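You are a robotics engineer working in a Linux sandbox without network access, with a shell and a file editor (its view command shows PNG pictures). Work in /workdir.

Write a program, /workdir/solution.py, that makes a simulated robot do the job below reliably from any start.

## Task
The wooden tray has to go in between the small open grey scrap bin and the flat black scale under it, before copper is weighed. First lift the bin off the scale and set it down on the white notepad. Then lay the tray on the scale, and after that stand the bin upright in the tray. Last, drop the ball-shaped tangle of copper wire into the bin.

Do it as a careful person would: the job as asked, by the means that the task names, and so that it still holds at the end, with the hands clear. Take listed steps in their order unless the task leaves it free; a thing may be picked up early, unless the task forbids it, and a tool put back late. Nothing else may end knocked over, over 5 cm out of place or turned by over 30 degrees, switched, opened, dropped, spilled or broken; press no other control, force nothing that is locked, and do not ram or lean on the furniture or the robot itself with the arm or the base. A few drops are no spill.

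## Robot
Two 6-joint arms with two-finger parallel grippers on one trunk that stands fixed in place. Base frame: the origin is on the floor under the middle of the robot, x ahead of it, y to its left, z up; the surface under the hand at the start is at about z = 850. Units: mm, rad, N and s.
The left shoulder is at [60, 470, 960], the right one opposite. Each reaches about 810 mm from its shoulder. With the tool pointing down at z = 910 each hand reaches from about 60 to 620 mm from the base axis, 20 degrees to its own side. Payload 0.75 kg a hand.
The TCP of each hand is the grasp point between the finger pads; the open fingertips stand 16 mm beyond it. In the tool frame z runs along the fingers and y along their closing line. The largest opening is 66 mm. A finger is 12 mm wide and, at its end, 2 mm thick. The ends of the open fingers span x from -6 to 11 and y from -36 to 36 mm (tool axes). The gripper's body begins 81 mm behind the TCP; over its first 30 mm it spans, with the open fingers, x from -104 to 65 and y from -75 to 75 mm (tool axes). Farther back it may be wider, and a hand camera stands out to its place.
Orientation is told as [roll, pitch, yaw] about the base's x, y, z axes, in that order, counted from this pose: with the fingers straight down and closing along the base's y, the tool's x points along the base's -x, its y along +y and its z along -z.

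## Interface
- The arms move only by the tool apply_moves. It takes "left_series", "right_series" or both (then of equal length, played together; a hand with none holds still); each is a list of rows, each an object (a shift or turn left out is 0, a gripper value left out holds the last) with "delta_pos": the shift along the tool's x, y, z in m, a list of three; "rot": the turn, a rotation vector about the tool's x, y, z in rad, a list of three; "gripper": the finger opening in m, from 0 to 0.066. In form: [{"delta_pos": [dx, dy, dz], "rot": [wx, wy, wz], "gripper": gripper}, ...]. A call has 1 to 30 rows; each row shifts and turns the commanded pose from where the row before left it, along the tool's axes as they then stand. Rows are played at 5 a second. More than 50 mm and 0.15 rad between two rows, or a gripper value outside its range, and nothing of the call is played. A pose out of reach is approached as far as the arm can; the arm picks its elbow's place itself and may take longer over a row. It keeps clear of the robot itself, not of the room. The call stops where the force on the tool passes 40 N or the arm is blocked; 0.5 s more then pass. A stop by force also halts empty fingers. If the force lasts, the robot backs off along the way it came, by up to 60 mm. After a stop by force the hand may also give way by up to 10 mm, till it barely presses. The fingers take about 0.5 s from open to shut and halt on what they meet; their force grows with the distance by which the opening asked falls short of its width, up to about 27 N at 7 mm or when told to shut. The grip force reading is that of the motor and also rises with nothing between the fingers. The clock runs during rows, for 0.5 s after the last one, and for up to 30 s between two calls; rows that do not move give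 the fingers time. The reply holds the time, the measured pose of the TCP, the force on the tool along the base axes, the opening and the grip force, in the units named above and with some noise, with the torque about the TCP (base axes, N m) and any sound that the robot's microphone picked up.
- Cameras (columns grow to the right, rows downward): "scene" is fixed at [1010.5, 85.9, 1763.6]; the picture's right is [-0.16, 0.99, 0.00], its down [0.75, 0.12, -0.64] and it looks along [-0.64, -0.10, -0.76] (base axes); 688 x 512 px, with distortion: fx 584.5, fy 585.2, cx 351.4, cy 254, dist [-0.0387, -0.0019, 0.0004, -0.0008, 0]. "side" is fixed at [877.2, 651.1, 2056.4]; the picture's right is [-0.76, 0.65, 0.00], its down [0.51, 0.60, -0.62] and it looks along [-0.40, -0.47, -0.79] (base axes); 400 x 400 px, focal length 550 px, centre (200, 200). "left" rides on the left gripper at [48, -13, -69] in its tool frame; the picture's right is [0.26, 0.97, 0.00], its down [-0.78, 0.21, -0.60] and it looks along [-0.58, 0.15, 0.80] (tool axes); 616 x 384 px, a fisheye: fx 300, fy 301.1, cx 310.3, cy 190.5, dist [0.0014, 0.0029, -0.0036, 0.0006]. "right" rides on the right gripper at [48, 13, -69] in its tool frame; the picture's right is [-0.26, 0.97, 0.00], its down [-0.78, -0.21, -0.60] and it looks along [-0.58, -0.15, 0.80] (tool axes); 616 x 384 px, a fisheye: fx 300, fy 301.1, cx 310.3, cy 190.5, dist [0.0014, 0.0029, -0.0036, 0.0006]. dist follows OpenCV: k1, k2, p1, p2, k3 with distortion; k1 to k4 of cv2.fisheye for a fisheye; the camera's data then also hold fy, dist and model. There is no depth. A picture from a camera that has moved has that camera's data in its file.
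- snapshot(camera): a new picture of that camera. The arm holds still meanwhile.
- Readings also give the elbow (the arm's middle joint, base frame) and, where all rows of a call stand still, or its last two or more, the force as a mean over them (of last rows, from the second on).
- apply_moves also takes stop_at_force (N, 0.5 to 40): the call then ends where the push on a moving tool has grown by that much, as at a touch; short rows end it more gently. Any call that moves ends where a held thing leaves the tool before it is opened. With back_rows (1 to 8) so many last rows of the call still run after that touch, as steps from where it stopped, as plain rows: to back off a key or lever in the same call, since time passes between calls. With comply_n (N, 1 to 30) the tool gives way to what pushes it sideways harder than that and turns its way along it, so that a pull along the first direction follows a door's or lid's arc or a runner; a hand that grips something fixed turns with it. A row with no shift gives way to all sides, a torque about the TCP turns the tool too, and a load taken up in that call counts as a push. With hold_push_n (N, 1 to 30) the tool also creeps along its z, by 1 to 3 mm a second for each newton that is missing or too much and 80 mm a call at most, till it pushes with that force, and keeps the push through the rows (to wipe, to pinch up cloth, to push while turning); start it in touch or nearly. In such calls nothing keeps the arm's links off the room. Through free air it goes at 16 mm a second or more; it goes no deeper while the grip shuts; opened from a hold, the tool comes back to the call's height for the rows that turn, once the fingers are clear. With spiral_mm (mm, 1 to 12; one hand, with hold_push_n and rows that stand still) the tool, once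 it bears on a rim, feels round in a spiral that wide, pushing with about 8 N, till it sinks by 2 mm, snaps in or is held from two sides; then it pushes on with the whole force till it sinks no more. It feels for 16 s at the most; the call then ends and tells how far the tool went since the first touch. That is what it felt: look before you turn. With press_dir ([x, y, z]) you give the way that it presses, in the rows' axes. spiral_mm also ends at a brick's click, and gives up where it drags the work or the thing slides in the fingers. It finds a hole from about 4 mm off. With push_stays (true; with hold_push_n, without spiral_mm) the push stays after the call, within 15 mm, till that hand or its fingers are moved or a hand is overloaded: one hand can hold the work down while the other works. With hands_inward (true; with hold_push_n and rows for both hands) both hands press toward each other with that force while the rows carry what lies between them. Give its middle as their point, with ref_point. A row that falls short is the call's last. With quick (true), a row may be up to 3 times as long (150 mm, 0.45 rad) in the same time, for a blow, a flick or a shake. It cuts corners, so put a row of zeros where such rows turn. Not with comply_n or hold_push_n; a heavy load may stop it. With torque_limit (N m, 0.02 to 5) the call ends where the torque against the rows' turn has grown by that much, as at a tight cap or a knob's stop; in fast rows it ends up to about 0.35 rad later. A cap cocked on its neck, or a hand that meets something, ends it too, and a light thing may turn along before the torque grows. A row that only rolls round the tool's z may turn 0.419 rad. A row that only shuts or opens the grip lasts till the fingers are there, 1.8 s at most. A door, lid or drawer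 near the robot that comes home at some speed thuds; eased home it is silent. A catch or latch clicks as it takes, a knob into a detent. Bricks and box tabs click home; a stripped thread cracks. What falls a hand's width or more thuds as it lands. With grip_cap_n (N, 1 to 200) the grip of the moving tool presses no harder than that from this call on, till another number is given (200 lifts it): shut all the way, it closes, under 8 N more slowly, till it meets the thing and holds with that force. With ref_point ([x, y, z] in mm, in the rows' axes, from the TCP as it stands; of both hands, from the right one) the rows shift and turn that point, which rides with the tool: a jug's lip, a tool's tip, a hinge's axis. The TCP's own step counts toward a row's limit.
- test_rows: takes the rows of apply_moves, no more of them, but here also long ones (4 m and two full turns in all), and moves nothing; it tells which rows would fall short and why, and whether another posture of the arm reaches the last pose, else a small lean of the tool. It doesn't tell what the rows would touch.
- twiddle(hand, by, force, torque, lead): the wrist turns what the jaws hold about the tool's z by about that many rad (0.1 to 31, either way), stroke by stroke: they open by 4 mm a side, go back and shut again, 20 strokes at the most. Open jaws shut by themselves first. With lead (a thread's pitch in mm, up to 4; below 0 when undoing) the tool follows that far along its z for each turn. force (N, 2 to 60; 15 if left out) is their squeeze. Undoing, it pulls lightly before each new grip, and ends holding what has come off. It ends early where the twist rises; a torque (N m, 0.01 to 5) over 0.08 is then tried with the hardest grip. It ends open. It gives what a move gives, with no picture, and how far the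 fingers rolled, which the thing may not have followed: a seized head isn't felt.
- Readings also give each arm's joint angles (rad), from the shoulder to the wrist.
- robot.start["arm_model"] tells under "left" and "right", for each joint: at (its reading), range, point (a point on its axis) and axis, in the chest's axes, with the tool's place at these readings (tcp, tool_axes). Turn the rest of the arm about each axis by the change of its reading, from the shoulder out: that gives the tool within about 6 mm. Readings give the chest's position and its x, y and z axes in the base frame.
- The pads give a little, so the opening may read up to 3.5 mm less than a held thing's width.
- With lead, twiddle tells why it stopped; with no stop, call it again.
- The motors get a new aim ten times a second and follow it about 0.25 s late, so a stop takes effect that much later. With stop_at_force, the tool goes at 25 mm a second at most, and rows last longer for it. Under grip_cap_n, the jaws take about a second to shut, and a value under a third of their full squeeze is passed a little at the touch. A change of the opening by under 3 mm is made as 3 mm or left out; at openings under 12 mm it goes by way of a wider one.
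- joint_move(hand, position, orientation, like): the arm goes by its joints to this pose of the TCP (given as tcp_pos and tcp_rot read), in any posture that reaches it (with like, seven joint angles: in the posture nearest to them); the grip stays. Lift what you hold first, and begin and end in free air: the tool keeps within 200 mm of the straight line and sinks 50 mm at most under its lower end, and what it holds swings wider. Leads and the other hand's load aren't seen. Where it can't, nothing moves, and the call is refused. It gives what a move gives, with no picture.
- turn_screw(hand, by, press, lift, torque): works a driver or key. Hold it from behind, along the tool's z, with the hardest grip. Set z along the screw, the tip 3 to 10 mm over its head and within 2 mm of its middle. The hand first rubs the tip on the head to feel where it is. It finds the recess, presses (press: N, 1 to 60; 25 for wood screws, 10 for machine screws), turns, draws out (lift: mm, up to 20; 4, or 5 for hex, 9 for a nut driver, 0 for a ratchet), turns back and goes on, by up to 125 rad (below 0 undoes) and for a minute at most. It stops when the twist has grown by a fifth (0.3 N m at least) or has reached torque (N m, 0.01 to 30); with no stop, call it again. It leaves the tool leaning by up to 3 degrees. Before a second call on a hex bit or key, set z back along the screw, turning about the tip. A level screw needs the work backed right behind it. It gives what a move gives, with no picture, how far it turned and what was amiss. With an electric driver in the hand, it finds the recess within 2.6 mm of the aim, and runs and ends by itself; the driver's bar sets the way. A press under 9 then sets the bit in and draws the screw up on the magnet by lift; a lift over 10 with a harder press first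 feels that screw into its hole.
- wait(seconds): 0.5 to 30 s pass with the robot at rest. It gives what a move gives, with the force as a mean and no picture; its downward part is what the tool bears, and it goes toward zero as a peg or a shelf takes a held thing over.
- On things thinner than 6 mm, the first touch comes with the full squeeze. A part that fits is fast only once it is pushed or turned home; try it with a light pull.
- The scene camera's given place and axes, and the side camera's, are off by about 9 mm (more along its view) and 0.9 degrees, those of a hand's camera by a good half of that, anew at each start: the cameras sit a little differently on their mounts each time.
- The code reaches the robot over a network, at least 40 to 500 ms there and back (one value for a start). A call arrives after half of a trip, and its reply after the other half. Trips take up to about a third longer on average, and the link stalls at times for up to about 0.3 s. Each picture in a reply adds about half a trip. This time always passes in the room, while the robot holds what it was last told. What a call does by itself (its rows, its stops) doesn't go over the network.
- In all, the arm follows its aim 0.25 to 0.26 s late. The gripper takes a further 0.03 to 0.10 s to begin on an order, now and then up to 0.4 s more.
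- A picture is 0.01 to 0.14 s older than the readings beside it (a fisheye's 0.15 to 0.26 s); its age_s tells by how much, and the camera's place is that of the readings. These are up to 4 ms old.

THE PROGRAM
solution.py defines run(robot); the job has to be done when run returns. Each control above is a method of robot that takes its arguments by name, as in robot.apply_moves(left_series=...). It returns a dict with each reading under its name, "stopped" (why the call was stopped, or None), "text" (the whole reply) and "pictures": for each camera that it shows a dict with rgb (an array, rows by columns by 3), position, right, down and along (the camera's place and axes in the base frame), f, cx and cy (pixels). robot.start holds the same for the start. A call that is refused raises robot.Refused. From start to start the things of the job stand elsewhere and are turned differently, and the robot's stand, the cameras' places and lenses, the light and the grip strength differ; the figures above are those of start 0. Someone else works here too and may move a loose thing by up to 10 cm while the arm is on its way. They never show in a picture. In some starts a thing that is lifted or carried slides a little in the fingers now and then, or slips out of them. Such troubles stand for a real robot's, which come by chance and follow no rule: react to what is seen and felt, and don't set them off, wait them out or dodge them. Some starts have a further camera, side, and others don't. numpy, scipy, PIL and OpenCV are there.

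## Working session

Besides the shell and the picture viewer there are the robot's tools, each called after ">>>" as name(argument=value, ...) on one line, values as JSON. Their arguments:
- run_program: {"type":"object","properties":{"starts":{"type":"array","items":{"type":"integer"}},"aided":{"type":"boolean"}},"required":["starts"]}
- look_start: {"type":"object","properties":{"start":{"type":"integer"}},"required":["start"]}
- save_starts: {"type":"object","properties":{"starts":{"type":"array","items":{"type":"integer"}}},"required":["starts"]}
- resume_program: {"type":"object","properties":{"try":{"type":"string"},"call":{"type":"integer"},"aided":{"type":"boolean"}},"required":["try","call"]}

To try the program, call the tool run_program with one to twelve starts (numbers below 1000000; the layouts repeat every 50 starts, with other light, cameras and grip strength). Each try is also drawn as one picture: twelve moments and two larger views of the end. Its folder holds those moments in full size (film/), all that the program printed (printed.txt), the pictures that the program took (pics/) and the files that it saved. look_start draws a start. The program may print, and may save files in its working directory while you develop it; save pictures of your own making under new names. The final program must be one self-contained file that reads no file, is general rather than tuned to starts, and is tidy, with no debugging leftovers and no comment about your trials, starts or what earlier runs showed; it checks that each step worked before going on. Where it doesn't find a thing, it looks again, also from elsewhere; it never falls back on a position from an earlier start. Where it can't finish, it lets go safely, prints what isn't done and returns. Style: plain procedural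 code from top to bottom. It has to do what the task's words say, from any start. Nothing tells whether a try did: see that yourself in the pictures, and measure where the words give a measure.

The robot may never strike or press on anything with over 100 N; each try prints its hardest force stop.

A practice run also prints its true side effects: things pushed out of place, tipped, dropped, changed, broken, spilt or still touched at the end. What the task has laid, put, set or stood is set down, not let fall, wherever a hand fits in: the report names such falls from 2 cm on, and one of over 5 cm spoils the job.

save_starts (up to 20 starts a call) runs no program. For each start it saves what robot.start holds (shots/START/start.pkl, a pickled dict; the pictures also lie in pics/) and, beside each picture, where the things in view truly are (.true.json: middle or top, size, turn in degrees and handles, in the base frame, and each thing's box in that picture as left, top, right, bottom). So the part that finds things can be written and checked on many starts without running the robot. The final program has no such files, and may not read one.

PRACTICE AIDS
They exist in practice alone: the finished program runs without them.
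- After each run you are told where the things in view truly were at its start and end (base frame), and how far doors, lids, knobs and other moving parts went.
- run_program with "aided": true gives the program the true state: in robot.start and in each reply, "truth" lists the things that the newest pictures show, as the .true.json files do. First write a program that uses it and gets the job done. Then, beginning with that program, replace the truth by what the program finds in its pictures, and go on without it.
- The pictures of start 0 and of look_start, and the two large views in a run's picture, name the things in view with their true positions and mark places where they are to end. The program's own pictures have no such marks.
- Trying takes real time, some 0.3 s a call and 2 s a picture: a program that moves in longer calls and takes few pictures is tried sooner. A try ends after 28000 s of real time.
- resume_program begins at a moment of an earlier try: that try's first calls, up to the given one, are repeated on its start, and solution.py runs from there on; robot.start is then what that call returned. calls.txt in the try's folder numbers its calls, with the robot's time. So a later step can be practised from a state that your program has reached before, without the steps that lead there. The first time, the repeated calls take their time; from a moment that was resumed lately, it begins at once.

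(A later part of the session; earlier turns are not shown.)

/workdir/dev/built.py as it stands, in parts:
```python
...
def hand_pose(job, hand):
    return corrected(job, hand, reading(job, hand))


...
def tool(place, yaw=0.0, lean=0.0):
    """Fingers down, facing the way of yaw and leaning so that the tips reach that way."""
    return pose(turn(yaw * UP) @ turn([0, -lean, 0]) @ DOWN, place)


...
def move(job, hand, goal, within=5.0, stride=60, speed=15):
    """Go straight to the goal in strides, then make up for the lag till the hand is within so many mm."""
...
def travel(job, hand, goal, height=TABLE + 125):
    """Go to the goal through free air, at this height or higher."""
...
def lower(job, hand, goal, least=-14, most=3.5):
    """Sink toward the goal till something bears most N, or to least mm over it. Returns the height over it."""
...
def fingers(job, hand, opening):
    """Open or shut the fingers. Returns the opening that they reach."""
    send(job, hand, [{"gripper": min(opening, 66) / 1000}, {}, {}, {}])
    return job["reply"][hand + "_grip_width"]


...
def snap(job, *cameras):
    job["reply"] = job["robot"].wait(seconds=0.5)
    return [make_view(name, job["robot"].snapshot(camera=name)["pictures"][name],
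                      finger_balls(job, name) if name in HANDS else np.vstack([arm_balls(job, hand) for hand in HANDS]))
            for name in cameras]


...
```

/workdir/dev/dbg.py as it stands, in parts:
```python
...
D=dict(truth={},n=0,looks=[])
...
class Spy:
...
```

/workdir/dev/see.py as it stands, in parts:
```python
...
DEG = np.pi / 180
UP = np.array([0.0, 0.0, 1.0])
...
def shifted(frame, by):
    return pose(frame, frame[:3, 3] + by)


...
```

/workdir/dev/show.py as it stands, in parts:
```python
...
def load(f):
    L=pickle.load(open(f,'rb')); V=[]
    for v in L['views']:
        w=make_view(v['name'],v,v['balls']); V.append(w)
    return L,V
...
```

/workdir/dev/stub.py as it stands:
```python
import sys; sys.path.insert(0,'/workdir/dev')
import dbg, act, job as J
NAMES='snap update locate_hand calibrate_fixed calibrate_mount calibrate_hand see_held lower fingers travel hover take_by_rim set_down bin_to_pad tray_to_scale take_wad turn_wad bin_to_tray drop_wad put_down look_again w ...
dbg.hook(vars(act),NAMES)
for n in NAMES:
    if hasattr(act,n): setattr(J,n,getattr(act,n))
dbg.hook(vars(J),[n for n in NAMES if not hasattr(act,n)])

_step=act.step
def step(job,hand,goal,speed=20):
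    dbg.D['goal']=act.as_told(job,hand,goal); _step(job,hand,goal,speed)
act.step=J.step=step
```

>>> run_program(starts=[0,15,19,21,23,24])

```text
start 0: the program ran to its end; ended at 407 s after 314 calls; force stops 0; side effects: none; picture: runs/026_start0/film.png
truly, at the start (base frame, mm): parts bin middle [460.0, -10.0, 931.0], turned 90.0 degrees; notepad middle [363.0, -294.0, 854.0], turned -146.0 degrees; wooden tray middle [391.0, 268.0, 865.0], turned -91.0 degrees; kitchen scale pan top [458.0, -10.0, 868.0], turned -90.0 degrees; wooden tray top [391.0, 268.0, 858.0], turned -91.0 degrees; tangled copper wad middle [648.0, 110.0, 886.0], turned -1.0 degrees; parts bin top [460.0, -10.0, 873.0], turned 90.0 degrees; kitchen scale middle [440.0, -10.0, 859.0], turned -90.0 degrees
truly, at the end (base frame, mm): parts bin middle [466.0, -26.0, 938.0], turned -180.0 degrees; notepad middle [363.0, -294.0, 854.0], turned -146.0 degrees; wooden tray middle [466.0, -24.0, 883.0], turned -90.0 degrees; kitchen scale pan top [458.0, -10.0, 868.0], turned -90.0 degrees; wooden tray top [466.0, -24.0, 876.0], turned -90.0 degrees; tangled copper wad middle [439.0, 48.0, 928.0], turned 51.0 degrees; parts bin top [466.0, -26.0, 880.0], turned -180.0 degrees; kitchen scale tare button middle [354.0, -65.0, 869.0], slid to -0.0 (shut 0.0, open 2.0); varnish tin lid middle [600.0, -260.0, 857.0], turned 90.0 degrees; copper wire hank middle [621.0, 290.0, 858.0], turned 42.0 degrees; kitchen scale middle [440.0, -10.0, 859.0], turned -90.0 degrees
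truly, parts that move: kitchen scale tare button slides from 0 (shut) to 2 (open) mm: -0 at the start, -0 to -0 on the way, -0 at the end; small red pliers handle turns from 0 (shut) to 32 (open) degrees: 0 at the start, 0 to 0 on the way, 0 at the end
The job is done.

start 15: the program ran to its end; ended at 460 s after 322 calls; force stops 0; side effects: none; picture: runs/026_start15/film.png
truly, at the start (base frame, mm): parts bin middle [460.0, 40.0, 931.0], turned 90.0 degrees; notepad middle [356.0, -237.0, 854.0], turned 52.0 degrees; wooden tray middle [370.0, 281.0, 865.0], turned -5.0 degrees; kitchen scale pan top [458.0, 40.0, 868.0], turned -90.0 degrees; wooden tray top [370.0, 281.0, 858.0], turned -5.0 degrees; tangled copper wad middle [631.0, 168.0, 886.0], turned 169.0 degrees; parts bin top [460.0, 40.0, 873.0], turned 90.0 degrees; kitchen scale middle [440.0, 40.0, 859.0], turned -90.0 degrees; steel rule middle [624.0, -464.0, 851.0], turned 122.0 degrees
truly, at the end (base frame, mm): parts bin middle [467.0, 40.0, 938.0], turned -180.0 degrees; notepad middle [356.0, -237.0, 854.0], turned 52.0 degrees; wooden tray middle [468.0, 42.0, 883.0], turned -90.0 degrees; kitchen scale pan top [458.0, 40.0, 868.0], turned -90.0 degrees; wooden tray top [468.0, 42.0, 876.0], turned -90.0 degrees; tangled copper wad middle [446.0, 119.0, 929.0], turned -119.0 degrees; parts bin top [467.0, 40.0, 880.0], turned -180.0 degrees; kitchen scale tare button middle [354.0, -15.0, 869.0], slid to -0.0 (shut 0.0, open 2.0); kitchen scale middle [440.0, 40.0, 859.0], turned -90.0 degrees; varnish tin lid middle [600.0, -210.0, 857.0], turned 90.0 degrees; copper wire hank middle [622.0, 340.0, 858.0], turned 42.0 degrees
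truly, parts that move: kitchen scale tare button slides from 0 (shut) to 2 (open) mm: -0 at the start, -0 to -0 on the way, -0 at the end; small red pliers handle turns from 0 (shut) to 32 (open) degrees: 0 at the start, 0 to 0 on the way, 0 at the end
The job is done.

start 19: the program ran to its end; ended at 413 s after 269 calls; force stops 0; side effects: none; picture: runs/026_start19/film.png
truly, at the start (base frame, mm): parts bin middle [510.0, 40.0, 931.0], turned 90.0 degrees; notepad middle [429.0, -285.0, 854.0], turned 69.0 degrees; wooden tray middle [408.0, 289.0, 865.0], turned -80.0 degrees; kitchen scale pan top [508.0, 40.0, 868.0], turned -90.0 degrees; wooden tray top [408.0, 289.0, 858.0], turned -80.0 degrees; tangled copper wad middle [670.0, 170.0, 886.0], turned 90.0 degrees; parts bin top [510.0, 40.0, 873.0], turned 90.0 degrees; kitchen scale middle [490.0, 40.0, 859.0], turned -90.0 degrees
truly, at the end (base frame, mm): parts bin middle [524.0, 12.0, 938.0], turned 180.0 degrees; notepad middle [429.0, -285.0, 854.0], turned 69.0 degrees; wooden tray middle [518.0, 17.0, 883.0], turned -90.0 degrees; tangled copper wad middle [538.0, 28.0, 929.0], turned 55.0 degrees; kitchen scale tare button middle [404.0, -15.0, 869.0], slid to -0.0 (shut 0.0, open 2.0); kitchen scale middle [490.0, 40.0, 859.0], turned -90.0 degrees
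truly, parts that move: kitchen scale tare button slides from 0 (shut) to 2 (open) mm: -0 at the start, -0 to -0 on the way, -0 at the end; small red pliers handle turns from 0 (shut) to 32 (open) degrees: 0 at the start, 0 to 0 on the way, 0 at the end
The job is done.

start 21: the program ran to its end; ended at 441 s after 262 calls; force stops 0; side effects: none; picture: runs/026_start21/film.png
truly, at the start (base frame, mm): parts bin middle [460.0, 40.0, 931.0], turned 90.0 degrees; notepad middle [345.0, -246.0, 854.0], turned -77.0 degrees; wooden tray middle [395.0, 280.0, 865.0], turned 180.0 degrees; kitchen scale pan top [458.0, 40.0, 868.0], turned -90.0 degrees; wooden tray top [395.0, 280.0, 858.0], turned 180.0 degrees; tangled copper wad middle [626.0, 197.0, 886.0], turned -83.0 degrees; parts bin top [460.0, 40.0, 873.0], turned 90.0 degrees; kitchen scale middle [440.0, 40.0, 859.0], turned -90.0 degrees; steel rule middle [624.0, -464.0, 851.0], turned 122.0 degrees
truly, at the end (base frame, mm): parts bin middle [466.0, 37.0, 938.0], turned -179.0 degrees; notepad middle [345.0, -246.0, 854.0], turned -77.0 degrees; wooden tray middle [468.0, 40.0, 883.0], turned 90.0 degrees; kitchen scale pan top [458.0, 40.0, 868.0], turned -90.0 degrees; wooden tray top [468.0, 40.0, 876.0], turned 90.0 degrees; tangled copper wad middle [438.0, 106.0, 929.0], turned -120.0 degrees; parts bin top [466.0, 37.0, 880.0], turned -179.0 degrees; kitchen scale middle [440.0, 40.0, 859.0], turned -90.0 degrees; kitchen scale tare button middle [354.0, -15.0, 869.0], slid to -0.0 (shut 0.0, open 2.0); varnish tin lid middle [600.0, -210.0, 857.0], turned 90.0 degrees; copper wire hank middle [622.0, 340.0, 858.0], turned 42.0 degrees; green scrap carton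 middle [674.0, 404.0, 915.0], turned 51.0 degrees
truly, parts that move: kitchen scale tare button slides from 0 (shut) to 2 (open) mm: -0 at the start, -0 to -0 on the way, -0 at the end; small red pliers handle turns from 0 (shut) to 32 (open) degrees: 0 at the start, 0 to 0 on the way, 0 at the end
The job is done.

start 23: the program ran to its end; ended at 446 s after 268 calls; force stops 0; side effects: none; picture: runs/026_start23/film.png
truly, at the start (base frame, mm): parts bin middle [460.0, 40.0, 931.0], turned 90.0 degrees; notepad middle [374.0, -189.0, 854.0], turned -176.0 degrees; wooden tray middle [373.0, 338.0, 865.0], turned 98.0 degrees; kitchen scale pan top [458.0, 40.0, 868.0], turned -90.0 degrees; wooden tray top [373.0, 338.0, 858.0], turned 98.0 degrees; tangled copper wad middle [613.0, 189.0, 886.0], turned -78.0 degrees; parts bin top [460.0, 40.0, 873.0], turned 90.0 degrees; kitchen scale middle [440.0, 40.0, 859.0], turned -90.0 degrees; steel rule middle [624.0, -464.0, 851.0], turned 122.0 degrees
truly, at the end (base frame, mm): parts bin middle [467.0, 24.0, 938.0], turned -179.0 degrees; notepad middle [374.0, -189.0, 854.0], turned -175.0 degrees; wooden tray middle [467.0, 24.0, 883.0], turned 90.0 degrees; kitchen scale pan top [458.0, 40.0, 868.0], turned -90.0 degrees; wooden tray top [467.0, 24.0, 876.0], turned 90.0 degrees; tangled copper wad middle [439.0, 22.0, 910.0], turned -84.0 degrees; parts bin top [467.0, 24.0, 880.0], turned -179.0 degrees; kitchen scale tare button middle [354.0, -15.0, 869.0], slid to -0.0 (shut 0.0, open 2.0); kitchen scale middle [440.0, 40.0, 859.0], turned -90.0 degrees; varnish tin lid middle [600.0, -210.0, 857.0], turned 90.0 degrees; copper wire hank middle [622.0, 340.0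, 858.0], turned 42.0 degrees
truly, parts that move: kitchen scale tare button slides from 0 (shut) to 2 (open) mm: -0 at the start, -0 to -0 on the way, -0 at the end; small red pliers handle turns from 0 (shut) to 32 (open) degrees: 0 at the start, 0 to 0 on the way, 0 at the end
The job is done.

start 24: the program ran to its end; ended at 426 s after 262 calls; force stops 0; side effects: none; picture: runs/026_start24/film.png
truly, at the start (base frame, mm): parts bin middle [460.0, 40.0, 931.0], turned 90.0 degrees; notepad middle [349.0, -219.0, 854.0], turned 94.0 degrees; wooden tray middle [366.0, 278.0, 865.0], turned -169.0 degrees; kitchen scale pan top [458.0, 40.0, 868.0], turned -90.0 degrees; wooden tray top [366.0, 278.0, 858.0], turned -169.0 degrees; tangled copper wad middle [605.0, 180.0, 886.0], turned -89.0 degrees; parts bin top [460.0, 40.0, 873.0], turned 90.0 degrees; kitchen scale middle [440.0, 40.0, 859.0], turned -90.0 degrees; steel rule middle [624.0, -464.0, 851.0], turned 122.0 degrees
truly, at the end (base frame, mm): parts bin middle [467.0, 16.0, 938.0], turned -179.0 degrees; notepad middle [349.0, -219.0, 854.0], turned 94.0 degrees; wooden tray middle [467.0, 18.0, 883.0], turned 90.0 degrees; tangled copper wad middle [464.0, 60.0, 916.0], turned -139.0 degrees; kitchen scale middle [440.0, 40.0, 859.0], turned -90.0 degrees; kitchen scale tare button middle [354.0, -15.0, 869.0], slid to -0.0 (shut 0.0, open 2.0); varnish tin lid middle [600.0, -210.0, 857.0], turned 90.0 degrees; copper wire hank middle [622.0, 340.0, 858.0], turned 42.0 degrees
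truly, parts that move: kitchen scale tare button slides from 0 (shut) to 2 (open) mm: -0 at the start, -0 to -0 on the way, -0 at the end; small red pliers handle turns from 0 (shut) to 32 (open) degrees: 0 at the start, 0 to 0 on the way, 0 at the end
The job is done.
```

View /workdir/runs/026_start0/film.png

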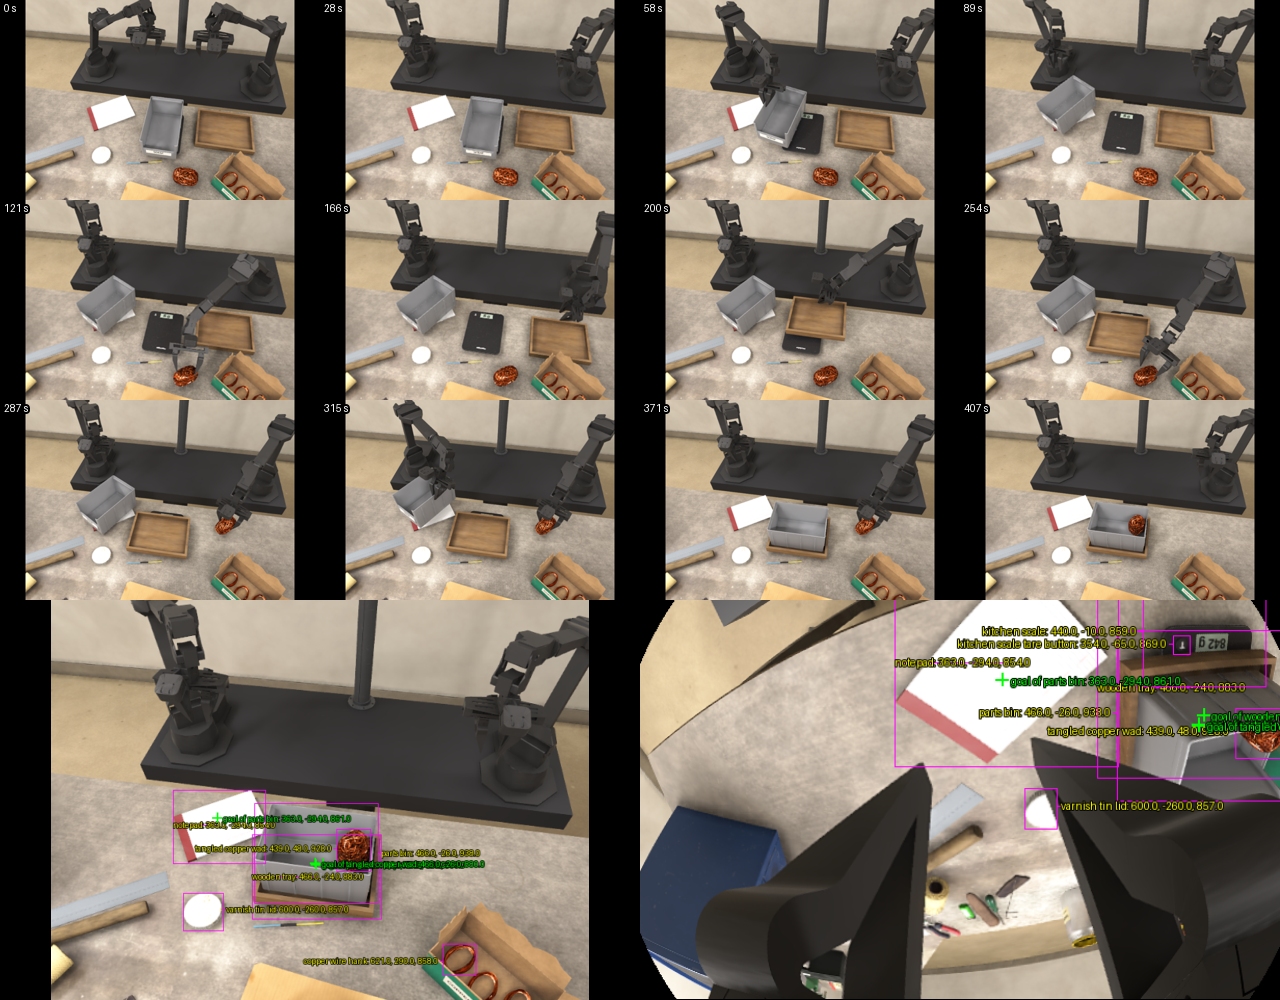

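```bash
cd /workdir; python3 dev/sumlog.py runs/025_*; for s in 13 18 11; do echo == $s; grep -n -B14 -A3 'INJECT wad' runs/025_start$s/dbg.txt | cut -c1-170 | head -40; done; cat dev/wplan.py dev/show.py dev/t15.py
```

```text
025_start11 btp tts take btt *INJECT bin [ 447. -154.  915.]#222 !#223 btt pd !#230 btt drop *INJECT wad [ 405.  144. 1019.]#295 !#296 look look look look look look look look look look look look look | F 35 160 | err upd 155.3 wad 392 hand 8.5 80 see 2.1 bin 266
025_start13 btp turn tts take *INJECT wad [574. 159. 917.]#198 !#199 take !#219 take !#251 take !#283 btt *INJECT bin [ 411. -190.  911.]#329 !#330 btt pd !#339 btt look take !#471 take !#487 take !#507 take !#527 take !#547 take !#567 | F 27 185 | err upd 8.6 wad 457 hand 8.5 79 see 1.2 bin 332
025_start18 btp tts *INJECT tray [424.  85. 891.]#108 !#109 tts take btt *INJECT bin [519. -27. 914.]#247 !#248 btt pd !#256 btt drop *INJECT wad [ 410.  394. 1018.]#323 !#324 look look look look look look look look look look look look | F 30 25 | err upd 1208.3 wad 670 hand 8.9 349 see 2.7 bin 282
025_start2 btp *INJECT bin [433. -94. 894.]#45 !#46 btp tts *INJECT tray [370. 158. 890.]#140 !#141 tts take *INJECT wad [518. 236. 919.]#237 !#238 take *blue wire offcut [30.  6. -2.]#252 btt *INJECT bin [ 428. -113.  914.]#299 !#300 btt pd !#309 btt drop | F 32 24 | err upd 24.1 bin 315 hand 6.3 329 see 3.3 bin 292
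== 13
252-  #188 t242.5 l n5 [612.1 107.9 929.7] [  1.3 -46.4 -28.2] cmd [ -0.6   0.3 -12. ] miss [ 0.1 -0.6 -0.8] p0.6 g65.8/0 F[-4  3  3]
253-  #189 t244.2 l n5 [610.3 109.4 916.4] [  1.4 -45.6 -28. ] cmd [ -1.    0.9 -13.6] miss [-1.6  1.1 -1.3] p0.6 g65.8/1 F[ 4 -3  5]
254-  #190 t245.8 l n5 [610.9 106.9 904.7] [  1.4 -45.8 -28.9] cmd [  1.5  -1.2 -12. ] miss [-0.9 -1.3  0.3] p1.3 g65.8/0 F[ 4 -3  6]
255-  #191 t247.0 l n3 [612.1 107.6 900.9] [  1.4 -46.2 -28.3] cmd [ 0.6  1.  -4. ] miss [ 0.6 -0.3  0.2] p1.6 g65.8/0 F[ 3 -3  6]
256-  #192 t248.3 l n3 [610.8 106.8 896.3] [  1.  -45.8 -28.6] cmd [-0.7  0.1 -4. ] miss [-0.6 -0.9 -0.6] p0.1 g65.8/0 F[-7  3  2]
257-< lower -1.0799989595502666
258-> fingers left 0
259-  #193 t249.9 l n4 [612.  108.1 895.3] [  0.9 -45.8 -28.2] cmd [0. 0. 0.] miss [ 1.2  1.3 -1. ] p1.8 g62.3/32 F[-2  1  5]
260-< fingers 62.3
261-  #194 t251.4 l n4 [612.3 108.  913.7] [  0.9 -45.6 -28. ] cmd [ 3.5 -2.4 55.7] miss [ 0.3 -0.1 -1.6] p-11.3 g62.3/33 F[ -1   0 -11]
262-  #195 t252.8 l n4 [611.4 110.1 935.6] [  1.6 -50.4 -28.5] cmd [-3.1  2.5 15.9] miss [-0.9  1.8 -1.4] p-9.9 g62.3/33 F[ 20 -14  -4]
263-  #196 t254.3 l n4 [612.6 107.9 960.4] [  0.8 -55.7 -28.4] cmd [ 0.4 -2.5 24.9] miss [ 0.8  0.3 -0.1] p-10.4 g62.3/33 F[ 20 -14  -5]
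264-  #197 t256.0 l n5 [583.6 129.6 965.5] [  0.3 -51.5 -27.9] cmd [-27.3  25.4   1.2] miss [-1.7 -3.7  3.9] p-11.2 g62.3/32 F[ 17 -12  -5]
265-  #198 t258.1 l n5 [558.2 160.6 962.9] [  0.1 -45.8 -27. ] cmd [-25.   30.1  -2.9] miss [-0.5  0.9  0.3] p-10.5 g60.5/33 F[ 15 -11  -4]
266:* moved INJECT wad [574. 159. 917.]
267-  #199 t260.7 l n7 [558.3 161.8 966. ] [  0.  -46.  -26.5] cmd [0. 0. 0.] miss [0.1 1.2 3.1] p-9.7 g0.0/26 F[11 -7 -5]
268-! take_wad Trouble('injected')
269-> fingers left 34
== 18
426-  #313 t419.2 r n3 [ 442.9  -37.9 1003.8] [ -2.6 -29.9  93.2] cmd [-0.5 -8.1 40.7] miss [ 1.6  1.9 -8.1] p-9.4 g33.5/0 F[ 0  1 -7]
427-  #314 t420.7 r n4 [ 439.6  -48.  1034.6] [ -2.8 -30.4  93. ] cmd [-1.7 -9.9 32.5] miss [-1.6 -0.2 -1.7] p-9.9 g33.5/0 F[ 0  1 -7]
428-  #315 t421.9 r n3 [ 441.5  -55.7 1061.4] [ -2.6 -30.6  92.7] cmd [ 1.5 -7.8 26. ] miss [0.4 0.1 0.8] p-10.8 g33.5/0 F[ 1  1 -8]
429-> travel right [ 290. -310. 1130.]
430-  #316 t423.8 r n6 [ 391.4 -136.9 1086.2] [  2.6 -24.   59.7] cmd [-54.3 -83.1  17.1] miss [2.7 0.7 3.4] p-10.9 g33.5/0 F[13 10  5]
431-  #317 t425.6 r n6 [ 334.2 -222.2 1109.8] [  2.7 -16.   29.9] cmd [-55.4 -83.1  18.5] miss [-1.9 -2.3  4.9] p-13.3 g33.5/0 F[10  9  5]
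432-  #318 t427.4 r n6 [ 279.9 -301.5 1129.9] [-1.1 -8.4  0. ] cmd [-50.7 -80.1  17.1] miss [-3.7  0.6  2.6] p-14.0 g33.5/0 F[7 8 6]
433-  snap 321 scene side
434-< update True  | bin [521.    9.  938.8] y91.0 t0.0 (e [-0.3  0.2  0.9] -0 T0)
435-< update True  | tray [524.7  11.5 883. ] y90.3 t0.0 (e [0.5 0.6 0.1] -0 T0)
436-> drop_wad
437-> travel left [ 520.3   54.  1064. ] 1064.000000032006
438-  #322 t435.4 l n4 [418.5 395.4 989.4] [  0.4 -16.  -11.4] cmd [ 1.2 -0.2 78.2] miss [-1.9  0.2 -5. ] p-14.1 g60.0/32 F[  1   1 -10]
439-  #323 t436.8 l n4 [ 422.6  396.1 1067.9] [  0.4 -16.  -11.4] cmd [ 2.2  0.3 75.2] miss [1.9 0.4 3.3] p-13.4 g60.0/32 F[  0  -2 -10]
440:* moved INJECT wad [ 410.  394. 1018.]
441-  #324 t439.4 l n7 [ 422.7  397.1 1071.5] [  0.6 -16.3 -11.5] cmd [0. 0. 0.] miss [0.1 1.  3.6] p-10.7 g0.0/26 F[ 5 -2 -2]
442-! travel Trouble('injected')
443-! drop_wad Trouble('injected')
== 11
379-  #285 t348.8 r n4 [ 392.1  -76.9 1028.2] [ -4.7 -17.1  92.3] cmd [-0.1 -6.  29.6] miss [ 1.2 -1.2  0.2] p-11.2 g33.6/0 F[ 0  1 -8]
380-  #286 t350.0 r n3 [ 389.2  -79.9 1053.6] [ -4.9 -17.4  92.1] cmd [-2.  -3.4 25.7] miss [-0.9  0.4 -0.3] p-10.9 g33.6/0 F[ 0  1 -8]
381-> travel right [ 290. -310. 1130.]
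382-  #287 t351.7 r n6 [ 355.1 -156.8 1082.1] [ -2.  -15.8  62. ] cmd [-37.4 -78.7  20.8] miss [1.8 0.2 3.6] p-13.4 g33.6/0 F[12 13  4]
383-  #288 t353.6 r n6 [ 314.5 -235.4 1105.4] [ -0.5 -12.7  31.7] cmd [-37.  -78.1  20.8] miss [-3.8 -0.7  2. ] p-14.3 g33.6/0 F[11 10  6]
384-  #289 t355.4 r n6 [ 283.2 -311.  1129.7] [-0.3 -9.6  1.9] cmd [-31.1 -77.   22.9] miss [-0.2  1.4  1.4] p-15.7 g33.6/0 F[8 8 7]
385-  snap 292 scene side
386-< update True  | bin [473.4 -66.3 938.8] y89.0 t0.0 (e [ 0.1 -1.2  0.9] 1 T0)
387-< update True  | tray [474.1 -65.5 883. ] y-90.8 t0.0 (e [-0.2 -0.5  0.1] -0 T0)
388-> drop_wad
389-> travel left [ 474.2  -21.3 1064. ] 1064.0000000024947
390-  #293 t362.9 l n4 [370.5 210.1 988.6] [  0.7 -13.7 -38.4] cmd [ 0.8 -0.7 81. ] miss [-1.1  0.4 -2.6] p-14.7 g59.9/33 F[  0  -1 -12]
391-  #294 t364.2 l n4 [ 372.1  209.6 1061.1] [  1.  -13.9 -38.3] cmd [ 1.5 -0.4 74.4] miss [ 0.1 -0.1 -1.9] p-14.1 g59.9/32 F[  0  -1 -10]
392-  #295 t365.6 l n4 [ 404.   137.9 1060.7] [  0.7 -24.9 -41.7] cmd [ 34.2 -79.9 -16.8] miss [ 0.3  6.1 -1. ] p-0.4 g59.9/33 F[-11  12  -8]
393:* moved INJECT wad [ 405.  144. 1019.]
394-  #296 t368.8 l n7 [ 404.6  136.5 1061.3] [  0.4 -25.1 -41.6] cmd [0. 0. 0.] miss [ 0.6 -1.4  0.6] p-4.5 g0.0/26 F[-4  4 -5]
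395-! travel Trouble('injected')
396-! drop_wad Trouble('injected')
import sys; sys.path.insert(0,'/workdir/dev')
import json,glob
from carton import *
from job import *
CP=np.vstack([np.linspace(a,b,25) for a,b in carton_edges()])
def layout(s):
    T={}
    for f in glob.glob(f'/workdir/shots/{s}/pics/*.true.json'):
        d=json.load(open(f))
        for t in (d if isinstance(d,list) else d.get('things',d)):
            if 'centre' in t: T[t['name']]=t
    P={}
    for n,k,off in (('wad','tangled copper wad',90),('scale','kitchen scale',90),('tray','wooden tray',0),('pad','notepad',90),('bin','parts bin',-90)):
        P[n]=level([*T[k]['centre'][:2],868 if n=='bin' else 850],(T[k]['yaw']+off)*DEG)
    return dict(poses=P,grips={},error={h:np.eye(4) for h in HANDS},shoulder={'left':np.array([60,470,960.]),'right':np.array([60,-470,960.])})
def clear(g,pts):
    q=placed(inv(g),pts); best=1e9
    for b in BOXES:
        b=np.array(b,float); d=np.abs(q-b.mean(1))-(b[:,1]-b[:,0])/2
        best=min(best,(norm(np.maximum(d,0),axis=1)+np.minimum(d.max(1),0)).min())
    return best
def length(job,g,h='left'): return norm(g[:3,3]-200*g[:3,2]-job['shoulder'][h])
if __name__=='__main__':
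  for s in range(40):
    job=layout(s); P=job['poses']; w=P['wad']; pts=placed(P['scale']@CF,CP)
    az=np.arctan2(w[1,3]-470,w[0,3]-60); lam=az+wrap(yaw_of(w)-az,np.pi)
    opts=[]
    for d in range(-40,41,5):
        for L in range(0,46,5):
            for a in (0,10):
                g=tool([*w[:2,3],892],lam+d*DEG,L*DEG,a*DEG)
                c=clear(g,pts); st=strain(job,'left',shifted(g,20*UP))
                opts.append((st+2*max(0,15-c)+0.3*abs(d)+0.3*L+a*.5,d,L,a,round(c),round(length(job,g)),round(np.degrees(lam)+d)))
    print(s,'mis %.0f'%np.degrees(lam-az),min(opts)[1:],end=' | ' if s%2==0 else '\n')
import sys; sys.path.insert(0,'/workdir/dev')
import pickle,numpy as np,cv2
from see import *
import act
def load(f):
    L=pickle.load(open(f,'rb')); V=[]
    for v in L['views']:
        w=make_view(v['name'],v,v['balls']); V.append(w)
    return L,V
def overlay(v,poses,names,size=500,half=170):
    cam=poses[v['name']]; c=project(v,cam,placed(poses[names[0]],[[0,0,40]]))[0]
    h=half*v['f']/norm(cam[:3,3]-poses[names[0]][:3,3]); s=size/(2*h); o=c-h
    im=cv2.warpAffine(v['rgb'],np.array([[s,0,-s*o[0]],[0,s,-s*o[1]]]),(size,size),flags=cv2.INTER_CUBIC)
    for n in names:
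        p,_=outline(v,poses,n)
        for q in (project(v,cam,p)-o)*s: cv2.circle(im,(int(q[0]),int(q[1])),1,(0,255,0),-1)
    return im
def save(ims,cols=3):
    ims=ims+[ims[0]*0]*(-len(ims)%cols)
    cv2.imwrite('/workdir/dev/a.jpg',np.vstack([np.hstack(ims[i:i+cols]) for i in range(0,len(ims),cols)])[...,::-1])
from show import *
import act
ims=[]
for f in sys.argv[1:]:
    s,n=f.split(':'); L,V=load('/workdir/runs/%s/look%03d.pkl'%(s,int(n))); job=L['job']; v=V[-1]; hand=v['name']
    told=v['told']@inv(job['told mount'][hand]); guess=act.corrected(job,hand,told); P=dict(job['poses'],**{hand:guess@job['mount'][hand]})
    names=[n for n in P if n in SHAPES]
    Q,m=fit([v],P,names,{hand:(guess[:3,3],spreads(4,3,1.2,1.2))},26,200)
    print(f,{k:(len(x),round(x.sum(),1)) for k,x in m.items()},evidence(np.concatenate(list(m.values()))).round(1),(Q[hand]@inv(job['mount'][hand]))[:3,3]-guess[:3,3],angles(Q[hand]@inv(P[hand]))/DEG)
    im=v['rgb'].copy()
    for PP,col in((P,(255,0,255)),(Q,(0,255,0))):
        for n in names:
            p,_=outline(v,PP,n)
            for q in project(v,PP[hand],p): cv2.circle(im,(int(q[0]),int(q[1])),2,col,-1)
    ims.append(im)
save(ims,2)
```

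```bash
cd /workdir; python3 dev/sumlog.py runs/02[1-4]_* | cut -d'|' -f1; cat > dev/t22.py <<'E'
import sys,pickle,glob
for d in sys.argv[1:]:
    last=None
    for f in sorted(glob.glob('/workdir/runs/%s/look*.pkl'%d)):
        t=pickle.load(open(f,'rb'))['truth'].get('wad')
        if t and (last is None or max(abs(a-b) for a,b in zip(t['centre'],last))>4): print(d,f[-7:-4],t['centre'],t['yaw'],t['tilt']); last=t['centre']
print(t)
E
python3 dev/t22.py 025_start13 025_start2 025_start18 025_start11
```

```text
021_start16 btp turn tts take btt drop 
021_start32 btp turn tts take btt drop 
021_start37 btp turn tts take btt drop 
021_start9 btp turn tts take tts put_ tts take btt drop 
022_start1 btp turn tts take !#198 take !#231 take !#264 take !#297 btt take !#412 take drop 
022_start14 btp turn tts take btt drop 
022_start2 btp tts take btt drop 
022_start25 btp turn 
022_start3 btp tts take btt drop 
022_start31 btp turn 
022_start4 btp turn !#81 turn !#114 turn !#147 tts take !#258 turn !#275 take !#319 turn !#336 take !#380 turn take btt drop 
022_start5 btp tts take btt !#202 btt drop 
022_start6 btp tts take btt drop 
022_start7 btp turn !#78 turn !#110 turn !#142 tts take !#258 turn !#291 take !#324 turn !#357 take !#390 turn !#423 take !#456 turn !#489 btt take !#595 turn take drop 
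023_start1 btp turn tts take btt drop 
023_start14 btp turn tts take btt pd !#239 btt drop 
023_start17 btp turn tts take btt drop 
023_start20 btp turn tts take btt drop 
023_start25 btp turn tts take btt drop 
023_start31 btp !#33 btp turn tts take btt drop 
023_start4 btp turn tts take btt pd !#263 btt drop 
023_start7 btp turn tts take btt drop 
024_start10 btp tts take btt drop 
024_start11 btp tts take *kitchen scale [ 5. -6.  0.]#173 btt *kitchen scale tare button [ 10. -12.   0.]#178 drop 
024_start12 btp tts take btt drop 
024_start18 btp tts take btt drop !#246 drop !#251 drop !#256 drop !#260 drop !#264 drop 
024_start22 btp tts take btt drop 
024_start8 btp turn tts !#125 tts take btt drop 
025_start13 007 [628.0, 108.0, 886.0] 5.0 0
025_start13 096 [625.0, 113.0, 886.0] 39.0 0
025_start13 209 [532.0, 153.0, 880.0] -39.0 90
025_start2 006 [618.0, 195.0, 886.0] 109.0 0
025_start2 247 [513.0, 251.0, 886.0] 95.0 0
025_start2 276 [369.0, 323.0, 919.0] 60.0 15
025_start2 327 [367.0, 324.0, 914.0] 60.0 14
025_start2 410 [492.0, 39.0, 916.0] 21.0 0
025_start18 006 [670.0, 170.0, 886.0] 90.0 0
025_start18 217 [422.0, 397.0, 911.0] 93.0 25
025_start18 266 [420.0, 397.0, 906.0] 92.0 26
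025_start18 329 [-439.0, 293.0, 30.0] 64.0 90
025_start11 007 [603.0, 87.0, 886.0] 77.0 0
025_start11 187 [375.0, 207.0, 919.0] 47.0 25
025_start11 207 [373.0, 207.0, 914.0] 47.0 25
025_start11 301 [219.0, 269.0, 853.0] 76.0 108
{'name': 'tangled copper wad', 'centre': [219.0, 270.0, 853.0], 'size': [61.0, 97.0, 72.0], 'yaw': 79.0, 'tilt': 109, 'foot_top_z': [789.0, 917.0]}
```

```bash
cd /workdir; sed -n 268,400p runs/025_start13/dbg.txt | grep -v '^  #' | cut -c1-150 | head -70; sed -n 195,202p runs/025_start13/calls.txt | cut -c1-100
```

```text
! take_wad Trouble('injected')
> fingers left 34
< fingers 34.0
> travel left [ 290.  310. 1130.]
> travel right [ 290. -310. 1130.]
  snap 209 scene side
> wad_in_bin .
< wad_in_bin False
< update True  | bin [ 386.2 -255.6  920.8] y-19.5 t0.0 (e [0.5 0.8 0.9] -1 T0)
< update True  | tray [471.3 -35.  883. ] y89.8 t0.0 (e [-0.   0.2  0.1] -0 T0)
< update True  | wad [537.6 146.1 886. ] y151.0 t0.0 (e [2.6 0.2 6.1] -80 T90)
> take_wad
> fingers left 66
< fingers 66.0
> travel left [535.6 147.2 949.6] 975.0
  snap 218 scene side left
< update True  | wad [540.8 146.7 886. ] y140.5 t0.0 (e [5.8 0.8 6.1] 89 T90)
< hand left False [ 3.3 -2.7  0.6] [-1.4  2.  -1.8] by [0. 0. 0.]
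> travel left [538.9 148.2 949.6] 975.0
  snap 223 scene side left
< update True  | wad [540.8 146.7 886. ] y140.6 t0.0 (e [5.8 0.8 6.1] 89 T90)
< hand left False [ 3.7 -3.   1.5] [-1.5  1.8 -1.8] by [0. 0. 0.]
> travel left [538.9 148.2 949.6] 975.0
  snap 227 scene side left
< update True  | wad [540.7 146.9 886. ] y140.9 t0.0 (e [5.7 1.  6.1] 90 T90)
< hand left False [ 3.7 -3.   1.5] [-1.5  1.8 -1.8] by [0. 0. 0.]
> travel left [538.8 148.4 949.6] 975.0
  snap 231 scene side left
< update True  | wad [540.7 146.8 886. ] y140.5 t0.0 (e [5.7 0.9 6.1] 89 T90)
< hand left False [ 3.7 -3.   1.5] [-1.5  1.8 -1.8] by [0. 0. 0.]
! take_wad Trouble('the hand does not find its place over the wad')
> fingers left 66.0
< fingers 66.0
> travel left [ 290.  310. 1130.]
> travel right [ 290. -310. 1130.]
  snap 241 scene side
> wad_in_bin .
< wad_in_bin False
< update True  | bin [ 386.2 -255.6  920.8] y-19.5 t0.0 (e [0.5 0.8 0.9] -1 T0)
< update True  | tray [471.3 -35.  883. ] y89.7 t0.0 (e [-0.   0.2  0.1] -0 T0)
< update True  | wad [537.7 145.9 886. ] y150.9 t0.0 (e [ 2.7 -0.   6.1] -80 T90)
> take_wad
> fingers left 66
< fingers 66.0
> travel left [535.7 147.2 949.6] 975.0
  snap 250 scene side left
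< update True  | wad [540.6 146.9 886. ] y140.6 t0.0 (e [5.6 1.  6.1] 90 T90)
< hand left False [ 3.5 -2.8  1. ] [-1.4  1.9 -1.8] by [0. 0. 0.]
> travel left [538.8 148.4 949.6] 975.0
  snap 255 scene side left
< update True  | wad [540.7 146.7 886. ] y140.5 t0.0 (e [5.7 0.8 6.1] 89 T90)
< hand left False [ 3.6 -3.   1.4] [-1.5  1.8 -1.8] by [0. 0. 0.]
> travel left [538.9 148.3 949.6] 975.0
  snap 259 scene side left
< update True  | wad [540.8 146.7 886. ] y140.6 t0.0 (e [5.8 0.8 6.1] 89 T90)
< hand left False [ 3.6 -3.   1.4] [-1.5  1.8 -1.8] by [0. 0. 0.]
> travel left [538.9 148.2 949.6] 975.0
  snap 263 scene side left
< update True  | wad [540.7 146.8 886. ] y140.6 t0.0 (e [5.7 0.9 6.1] 89 T90)
< hand left False [ 3.6 -3.   1.4] [-1.5  1.8 -1.8] by [0. 0. 0.]
! take_wad Trouble('the hand does not find its place over the wad')
> fingers left 66.0
< fingers 66.0
> travel left [ 290.  310. 1130.]
> travel right [ 290. -310. 1130.]
  snap 273 scene side
> wad_in_bin .
< wad_in_bin False
< update True  | bin [ 386.2 -255.6  920.8] y-19.5 t0.0 (e [0.5 0.8 0.9] -1 T0)
< update True  | tray [471.3 -35.  883. ] y89.7 t0.0 (e [-0.   0.2  0.1] -0 T0)
195 252.8 s apply_moves
196 254.3 s apply_moves
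197 256.0 s apply_moves
198 258.1 s apply_moves
199 260.7 s apply_moves
200 262.4 s apply_moves
201 263.6 s apply_moves
202 264.9 s apply_moves
```

```bash
cd /workdir; cat >> dev/dbg.py <<'E'
def from_look(robot,folder,n):
    L=pickle.load(open('/workdir/runs/%s/look%03d.pkl'%(folder,n),'rb')); job=L['job']; D['n']=n; D['G']=np.eye(4)
    job['robot']=Spy(robot); job['robot'].job=job; job['reply']=robot.start; job['tries']=__import__('collections').Counter()
    st=pickle.load(open('/workdir/shots/%s/start.pkl'%folder.split('start')[1],'rb')); job['robot'].start=st
    return job
E
cat > solution.py <<'E'
import sys; sys.path.insert(0,'/workdir/dev')
from stub import *
from job import *
def tr(job):
    v=snap(job,'scene','side','left'); t=dbg.D['truth']['wad']; print(t['centre'],t['yaw'],t['tilt'],job['reply']['left_grip_width'],hand_pose(job,'left')[:3,3].round()); return v
def run(robot):
    job=dbg.from_look(robot,'025_start13',209)
    mid=np.array([535,146,880.]); yaw=-39.5*DEG
    fingers(job,'left',66)
    grip=tool(mid+[0,0,5],yaw,20*DEG)
    travel(job,'left',shifted(grip,65*UP)); move(job,'left',shifted(grip,55*UP),2); tr(job)
    print('lower',lower(job,'left',grip,0,8)); tr(job)
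    print(fingers(job,'left',0)); tr(job)
    now=hand_pose(job,'left')
    for z in (15,40):
        move(job,'left',shifted(now,z*UP),4,40,10); tr(job)
    move(job,'left',shifted(now,[-50,80,40]),4,40,10); tr(job)
E
```

```text
(no output)
```

>>> resume_program(try="025_start13", call=209, aided=true)

```text
start 13: the program ran to its end; ended at 307 s after 40 calls; force stops 0; side effects: none; picture: runs/027_start13/film.png
truly, at the start (base frame, mm): parts bin middle [460.0, -10.0, 931.0], turned 90.0 degrees; notepad middle [381.0, -249.0, 854.0], turned -172.0 degrees; wooden tray middle [400.0, 323.0, 865.0], turned 98.0 degrees; kitchen scale pan top [458.0, -10.0, 868.0], turned -90.0 degrees; wooden tray top [400.0, 323.0, 858.0], turned 98.0 degrees; tangled copper wad middle [628.0, 108.0, 886.0], turned 5.0 degrees; parts bin top [460.0, -10.0, 873.0], turned 90.0 degrees; kitchen scale middle [440.0, -10.0, 859.0], turned -90.0 degrees; steel rule middle [624.0, -514.0, 851.0], turned 122.0 degrees
truly, at the end (base frame, mm): parts bin middle [382.0, -249.0, 920.0], turned 71.0 degrees; notepad middle [381.0, -249.0, 854.0], turned -172.0 degrees; wooden tray middle [468.0, -31.0, 883.0], turned 88.0 degrees; kitchen scale pan top [458.0, -10.0, 868.0], turned -90.0 degrees; wooden tray top [468.0, -31.0, 876.0], turned 88.0 degrees; tangled copper wad middle [536.0, 148.0, 880.0], turned -37.0 degrees; parts bin top [382.0, -249.0, 862.0], turned 71.0 degrees; copper wire hank middle [622.0, 290.0, 858.0], turned 42.0 degrees; green scrap carton middle [674.0, 354.0, 915.0], turned 51.0 degrees; copper wire hank middle [673.0, 334.0, 858.0], turned 51.0 degrees; kitchen scale middle [440.0, -10.0, 859.0], turned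 -90.0 degrees; copper wire hank middle [701.0, 397.0, 858.0], turned 60.0 degrees; small red pliers middle [780.0, 297.0, 855.0], turned -124.0 degrees; small red pliers handle middle [797.0, 294.0, 855.0], turned to 0.0 degrees (shut 0.0, open 32.0); kitchen scale tare button middle [354.0, -65.0, 869.0], slid to -0.0 (shut 0.0, open 2.0); spliced lead middle [600.0, -70.0, 853.0], turned 102.0 degrees
truly, parts that move: small red pliers handle turns from 0 (shut) to 32 (open) degrees: 0 at the start, 0 to 0 on the way, 0 at the end; kitchen scale tare button slides from 0 (shut) to 2 (open) mm: -0 at the start, -0 to -0 on the way, -0 at the end
[532.0, 153.0, 880.0] -39.0 90 66.0 [535. 146. 940.]
lower 34.675488265536956
[535.0, 151.0, 880.0] -39.0 90 66.0 [533. 146. 921.]
0.0
[536.0, 148.0, 880.0] -37.0 90 0.0 [536. 147. 929.]
[536.0, 148.0, 880.0] -37.0 90 0.0 [536. 146. 942.]
[536.0, 148.0, 880.0] -37.0 90 0.0 [535. 146. 969.]
[536.0, 148.0, 880.0] -37.0 90 0.0 [486. 226. 969.]
```

```bash
cd /workdir; grep -A16 '> lower' runs/027_start13/dbg.txt | cut -c1-150; ls runs/027_start13/pics | grep png | head -20; python3 - <<'E'
import cv2,glob,numpy as np
f=sorted(glob.glob('/workdir/runs/027_start13/pics/*left.png')); print(f)
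cv2.imwrite('/workdir/dev/a.jpg',np.hstack([cv2.imread(x) for x in f[-6:-4]]))
E
```

```text
> lower left [535. 146. 885.] 0 8
  #220 t284.8 l n5 [531.9 148.6 928.1] [  2.5 -20.7 -38.6] cmd [  0.3  -0.5 -12. ] miss [ 0.6 -0.3  1.1] p1.4 g66.0/0 F[ 3 -2  6]
  #221 t286.4 l n5 [530.4 147.7 919.1] [  2.4 -20.2 -38.7] cmd [ -0.8   0.2 -12. ] miss [-0.7 -1.1  3. ] p2.6 g66.0/0 F[ 5 -4  8]
  #222 t288.1 l n5 [533.1 145.4 918.2] [  2.2 -21.6 -38.6] cmd [  0.7   1.  -12. ] miss [ 2.  -3.3 11.1] p11.3 g66.0/1 F[ 6 -6 19]
  #223 t288.9 l n1 [529.1 148.4 919.5] [  2.1 -19.9 -38.5] cmd [-0.  0. 20.] miss [ -4.    3.  -18.7] p-0.1 g66.0/0 F[-17  11  -3]
< lower 34.675488265536956
  snap 227 scene side left
> fingers left 0
  #228 t292.4 l n4 [532.5 149.3 927. ] [  2.3 -20.7 -38.8] cmd [0. 0. 0.] miss [3.3 0.9 7.2] p3.2 g0.0/26 F[-11   7   3]
< fingers 0.0
  snap 232 scene side left
  #233 t295.4 l n3 [532.3 148.7 938.8] [  2.4 -20.5 -38.8] cmd [ 1.6 -1.1 43.5] miss [-0.2 -0.6 -3.2] p-10.1 g0.0/26 F[ 0  0 -8]
  snap 237 scene side left
  #238 t298.7 l n4 [531.1 149.7 965.4] [  2.4 -20.5 -38.8] cmd [ 0.3  1.  27. ] miss [-1.6  0.2 -1.7] p-10.7 g0.0/26 F[-2  0 -9]
  snap 242 scene side left
  #243 t302.1 l n5 [514.7 176.3 966.3] [  2.3 -20.4 -38.9] cmd [-19.2  28.9  -5.6] miss [-0.6  0.1 -0.9] p-8.4 g0.0/26 F[ 18 -13   3]
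  #244 t303.7 l n5 [498.2 203.9 969.5] [  2.4 -20.5 -38.6] cmd [-15.7  26.8   1.5] miss [-0.8  0.8  2.4] p-9.3 g0.0/26 F[ 16 -12   2]
244_side.png
253_scene.png
254_side.png
255_left.png
261_scene.png
262_side.png
263_left.png
266_scene.png
267_side.png
268_left.png
271_scene.png
272_side.png
273_left.png
276_scene.png
277_side.png
278_left.png
283_scene.png
284_side.png
285_left.png
['/workdir/runs/027_start13/pics/255_left.png', '/workdir/runs/027_start13/pics/263_left.png', '/workdir/runs/027_start13/pics/268_left.png', '/workdir/runs/027_start13/pics/273_left.png', '/workdir/runs/027_start13/pics/278_left.png', '/workdir/runs/027_start13/pics/285_left.png']
```

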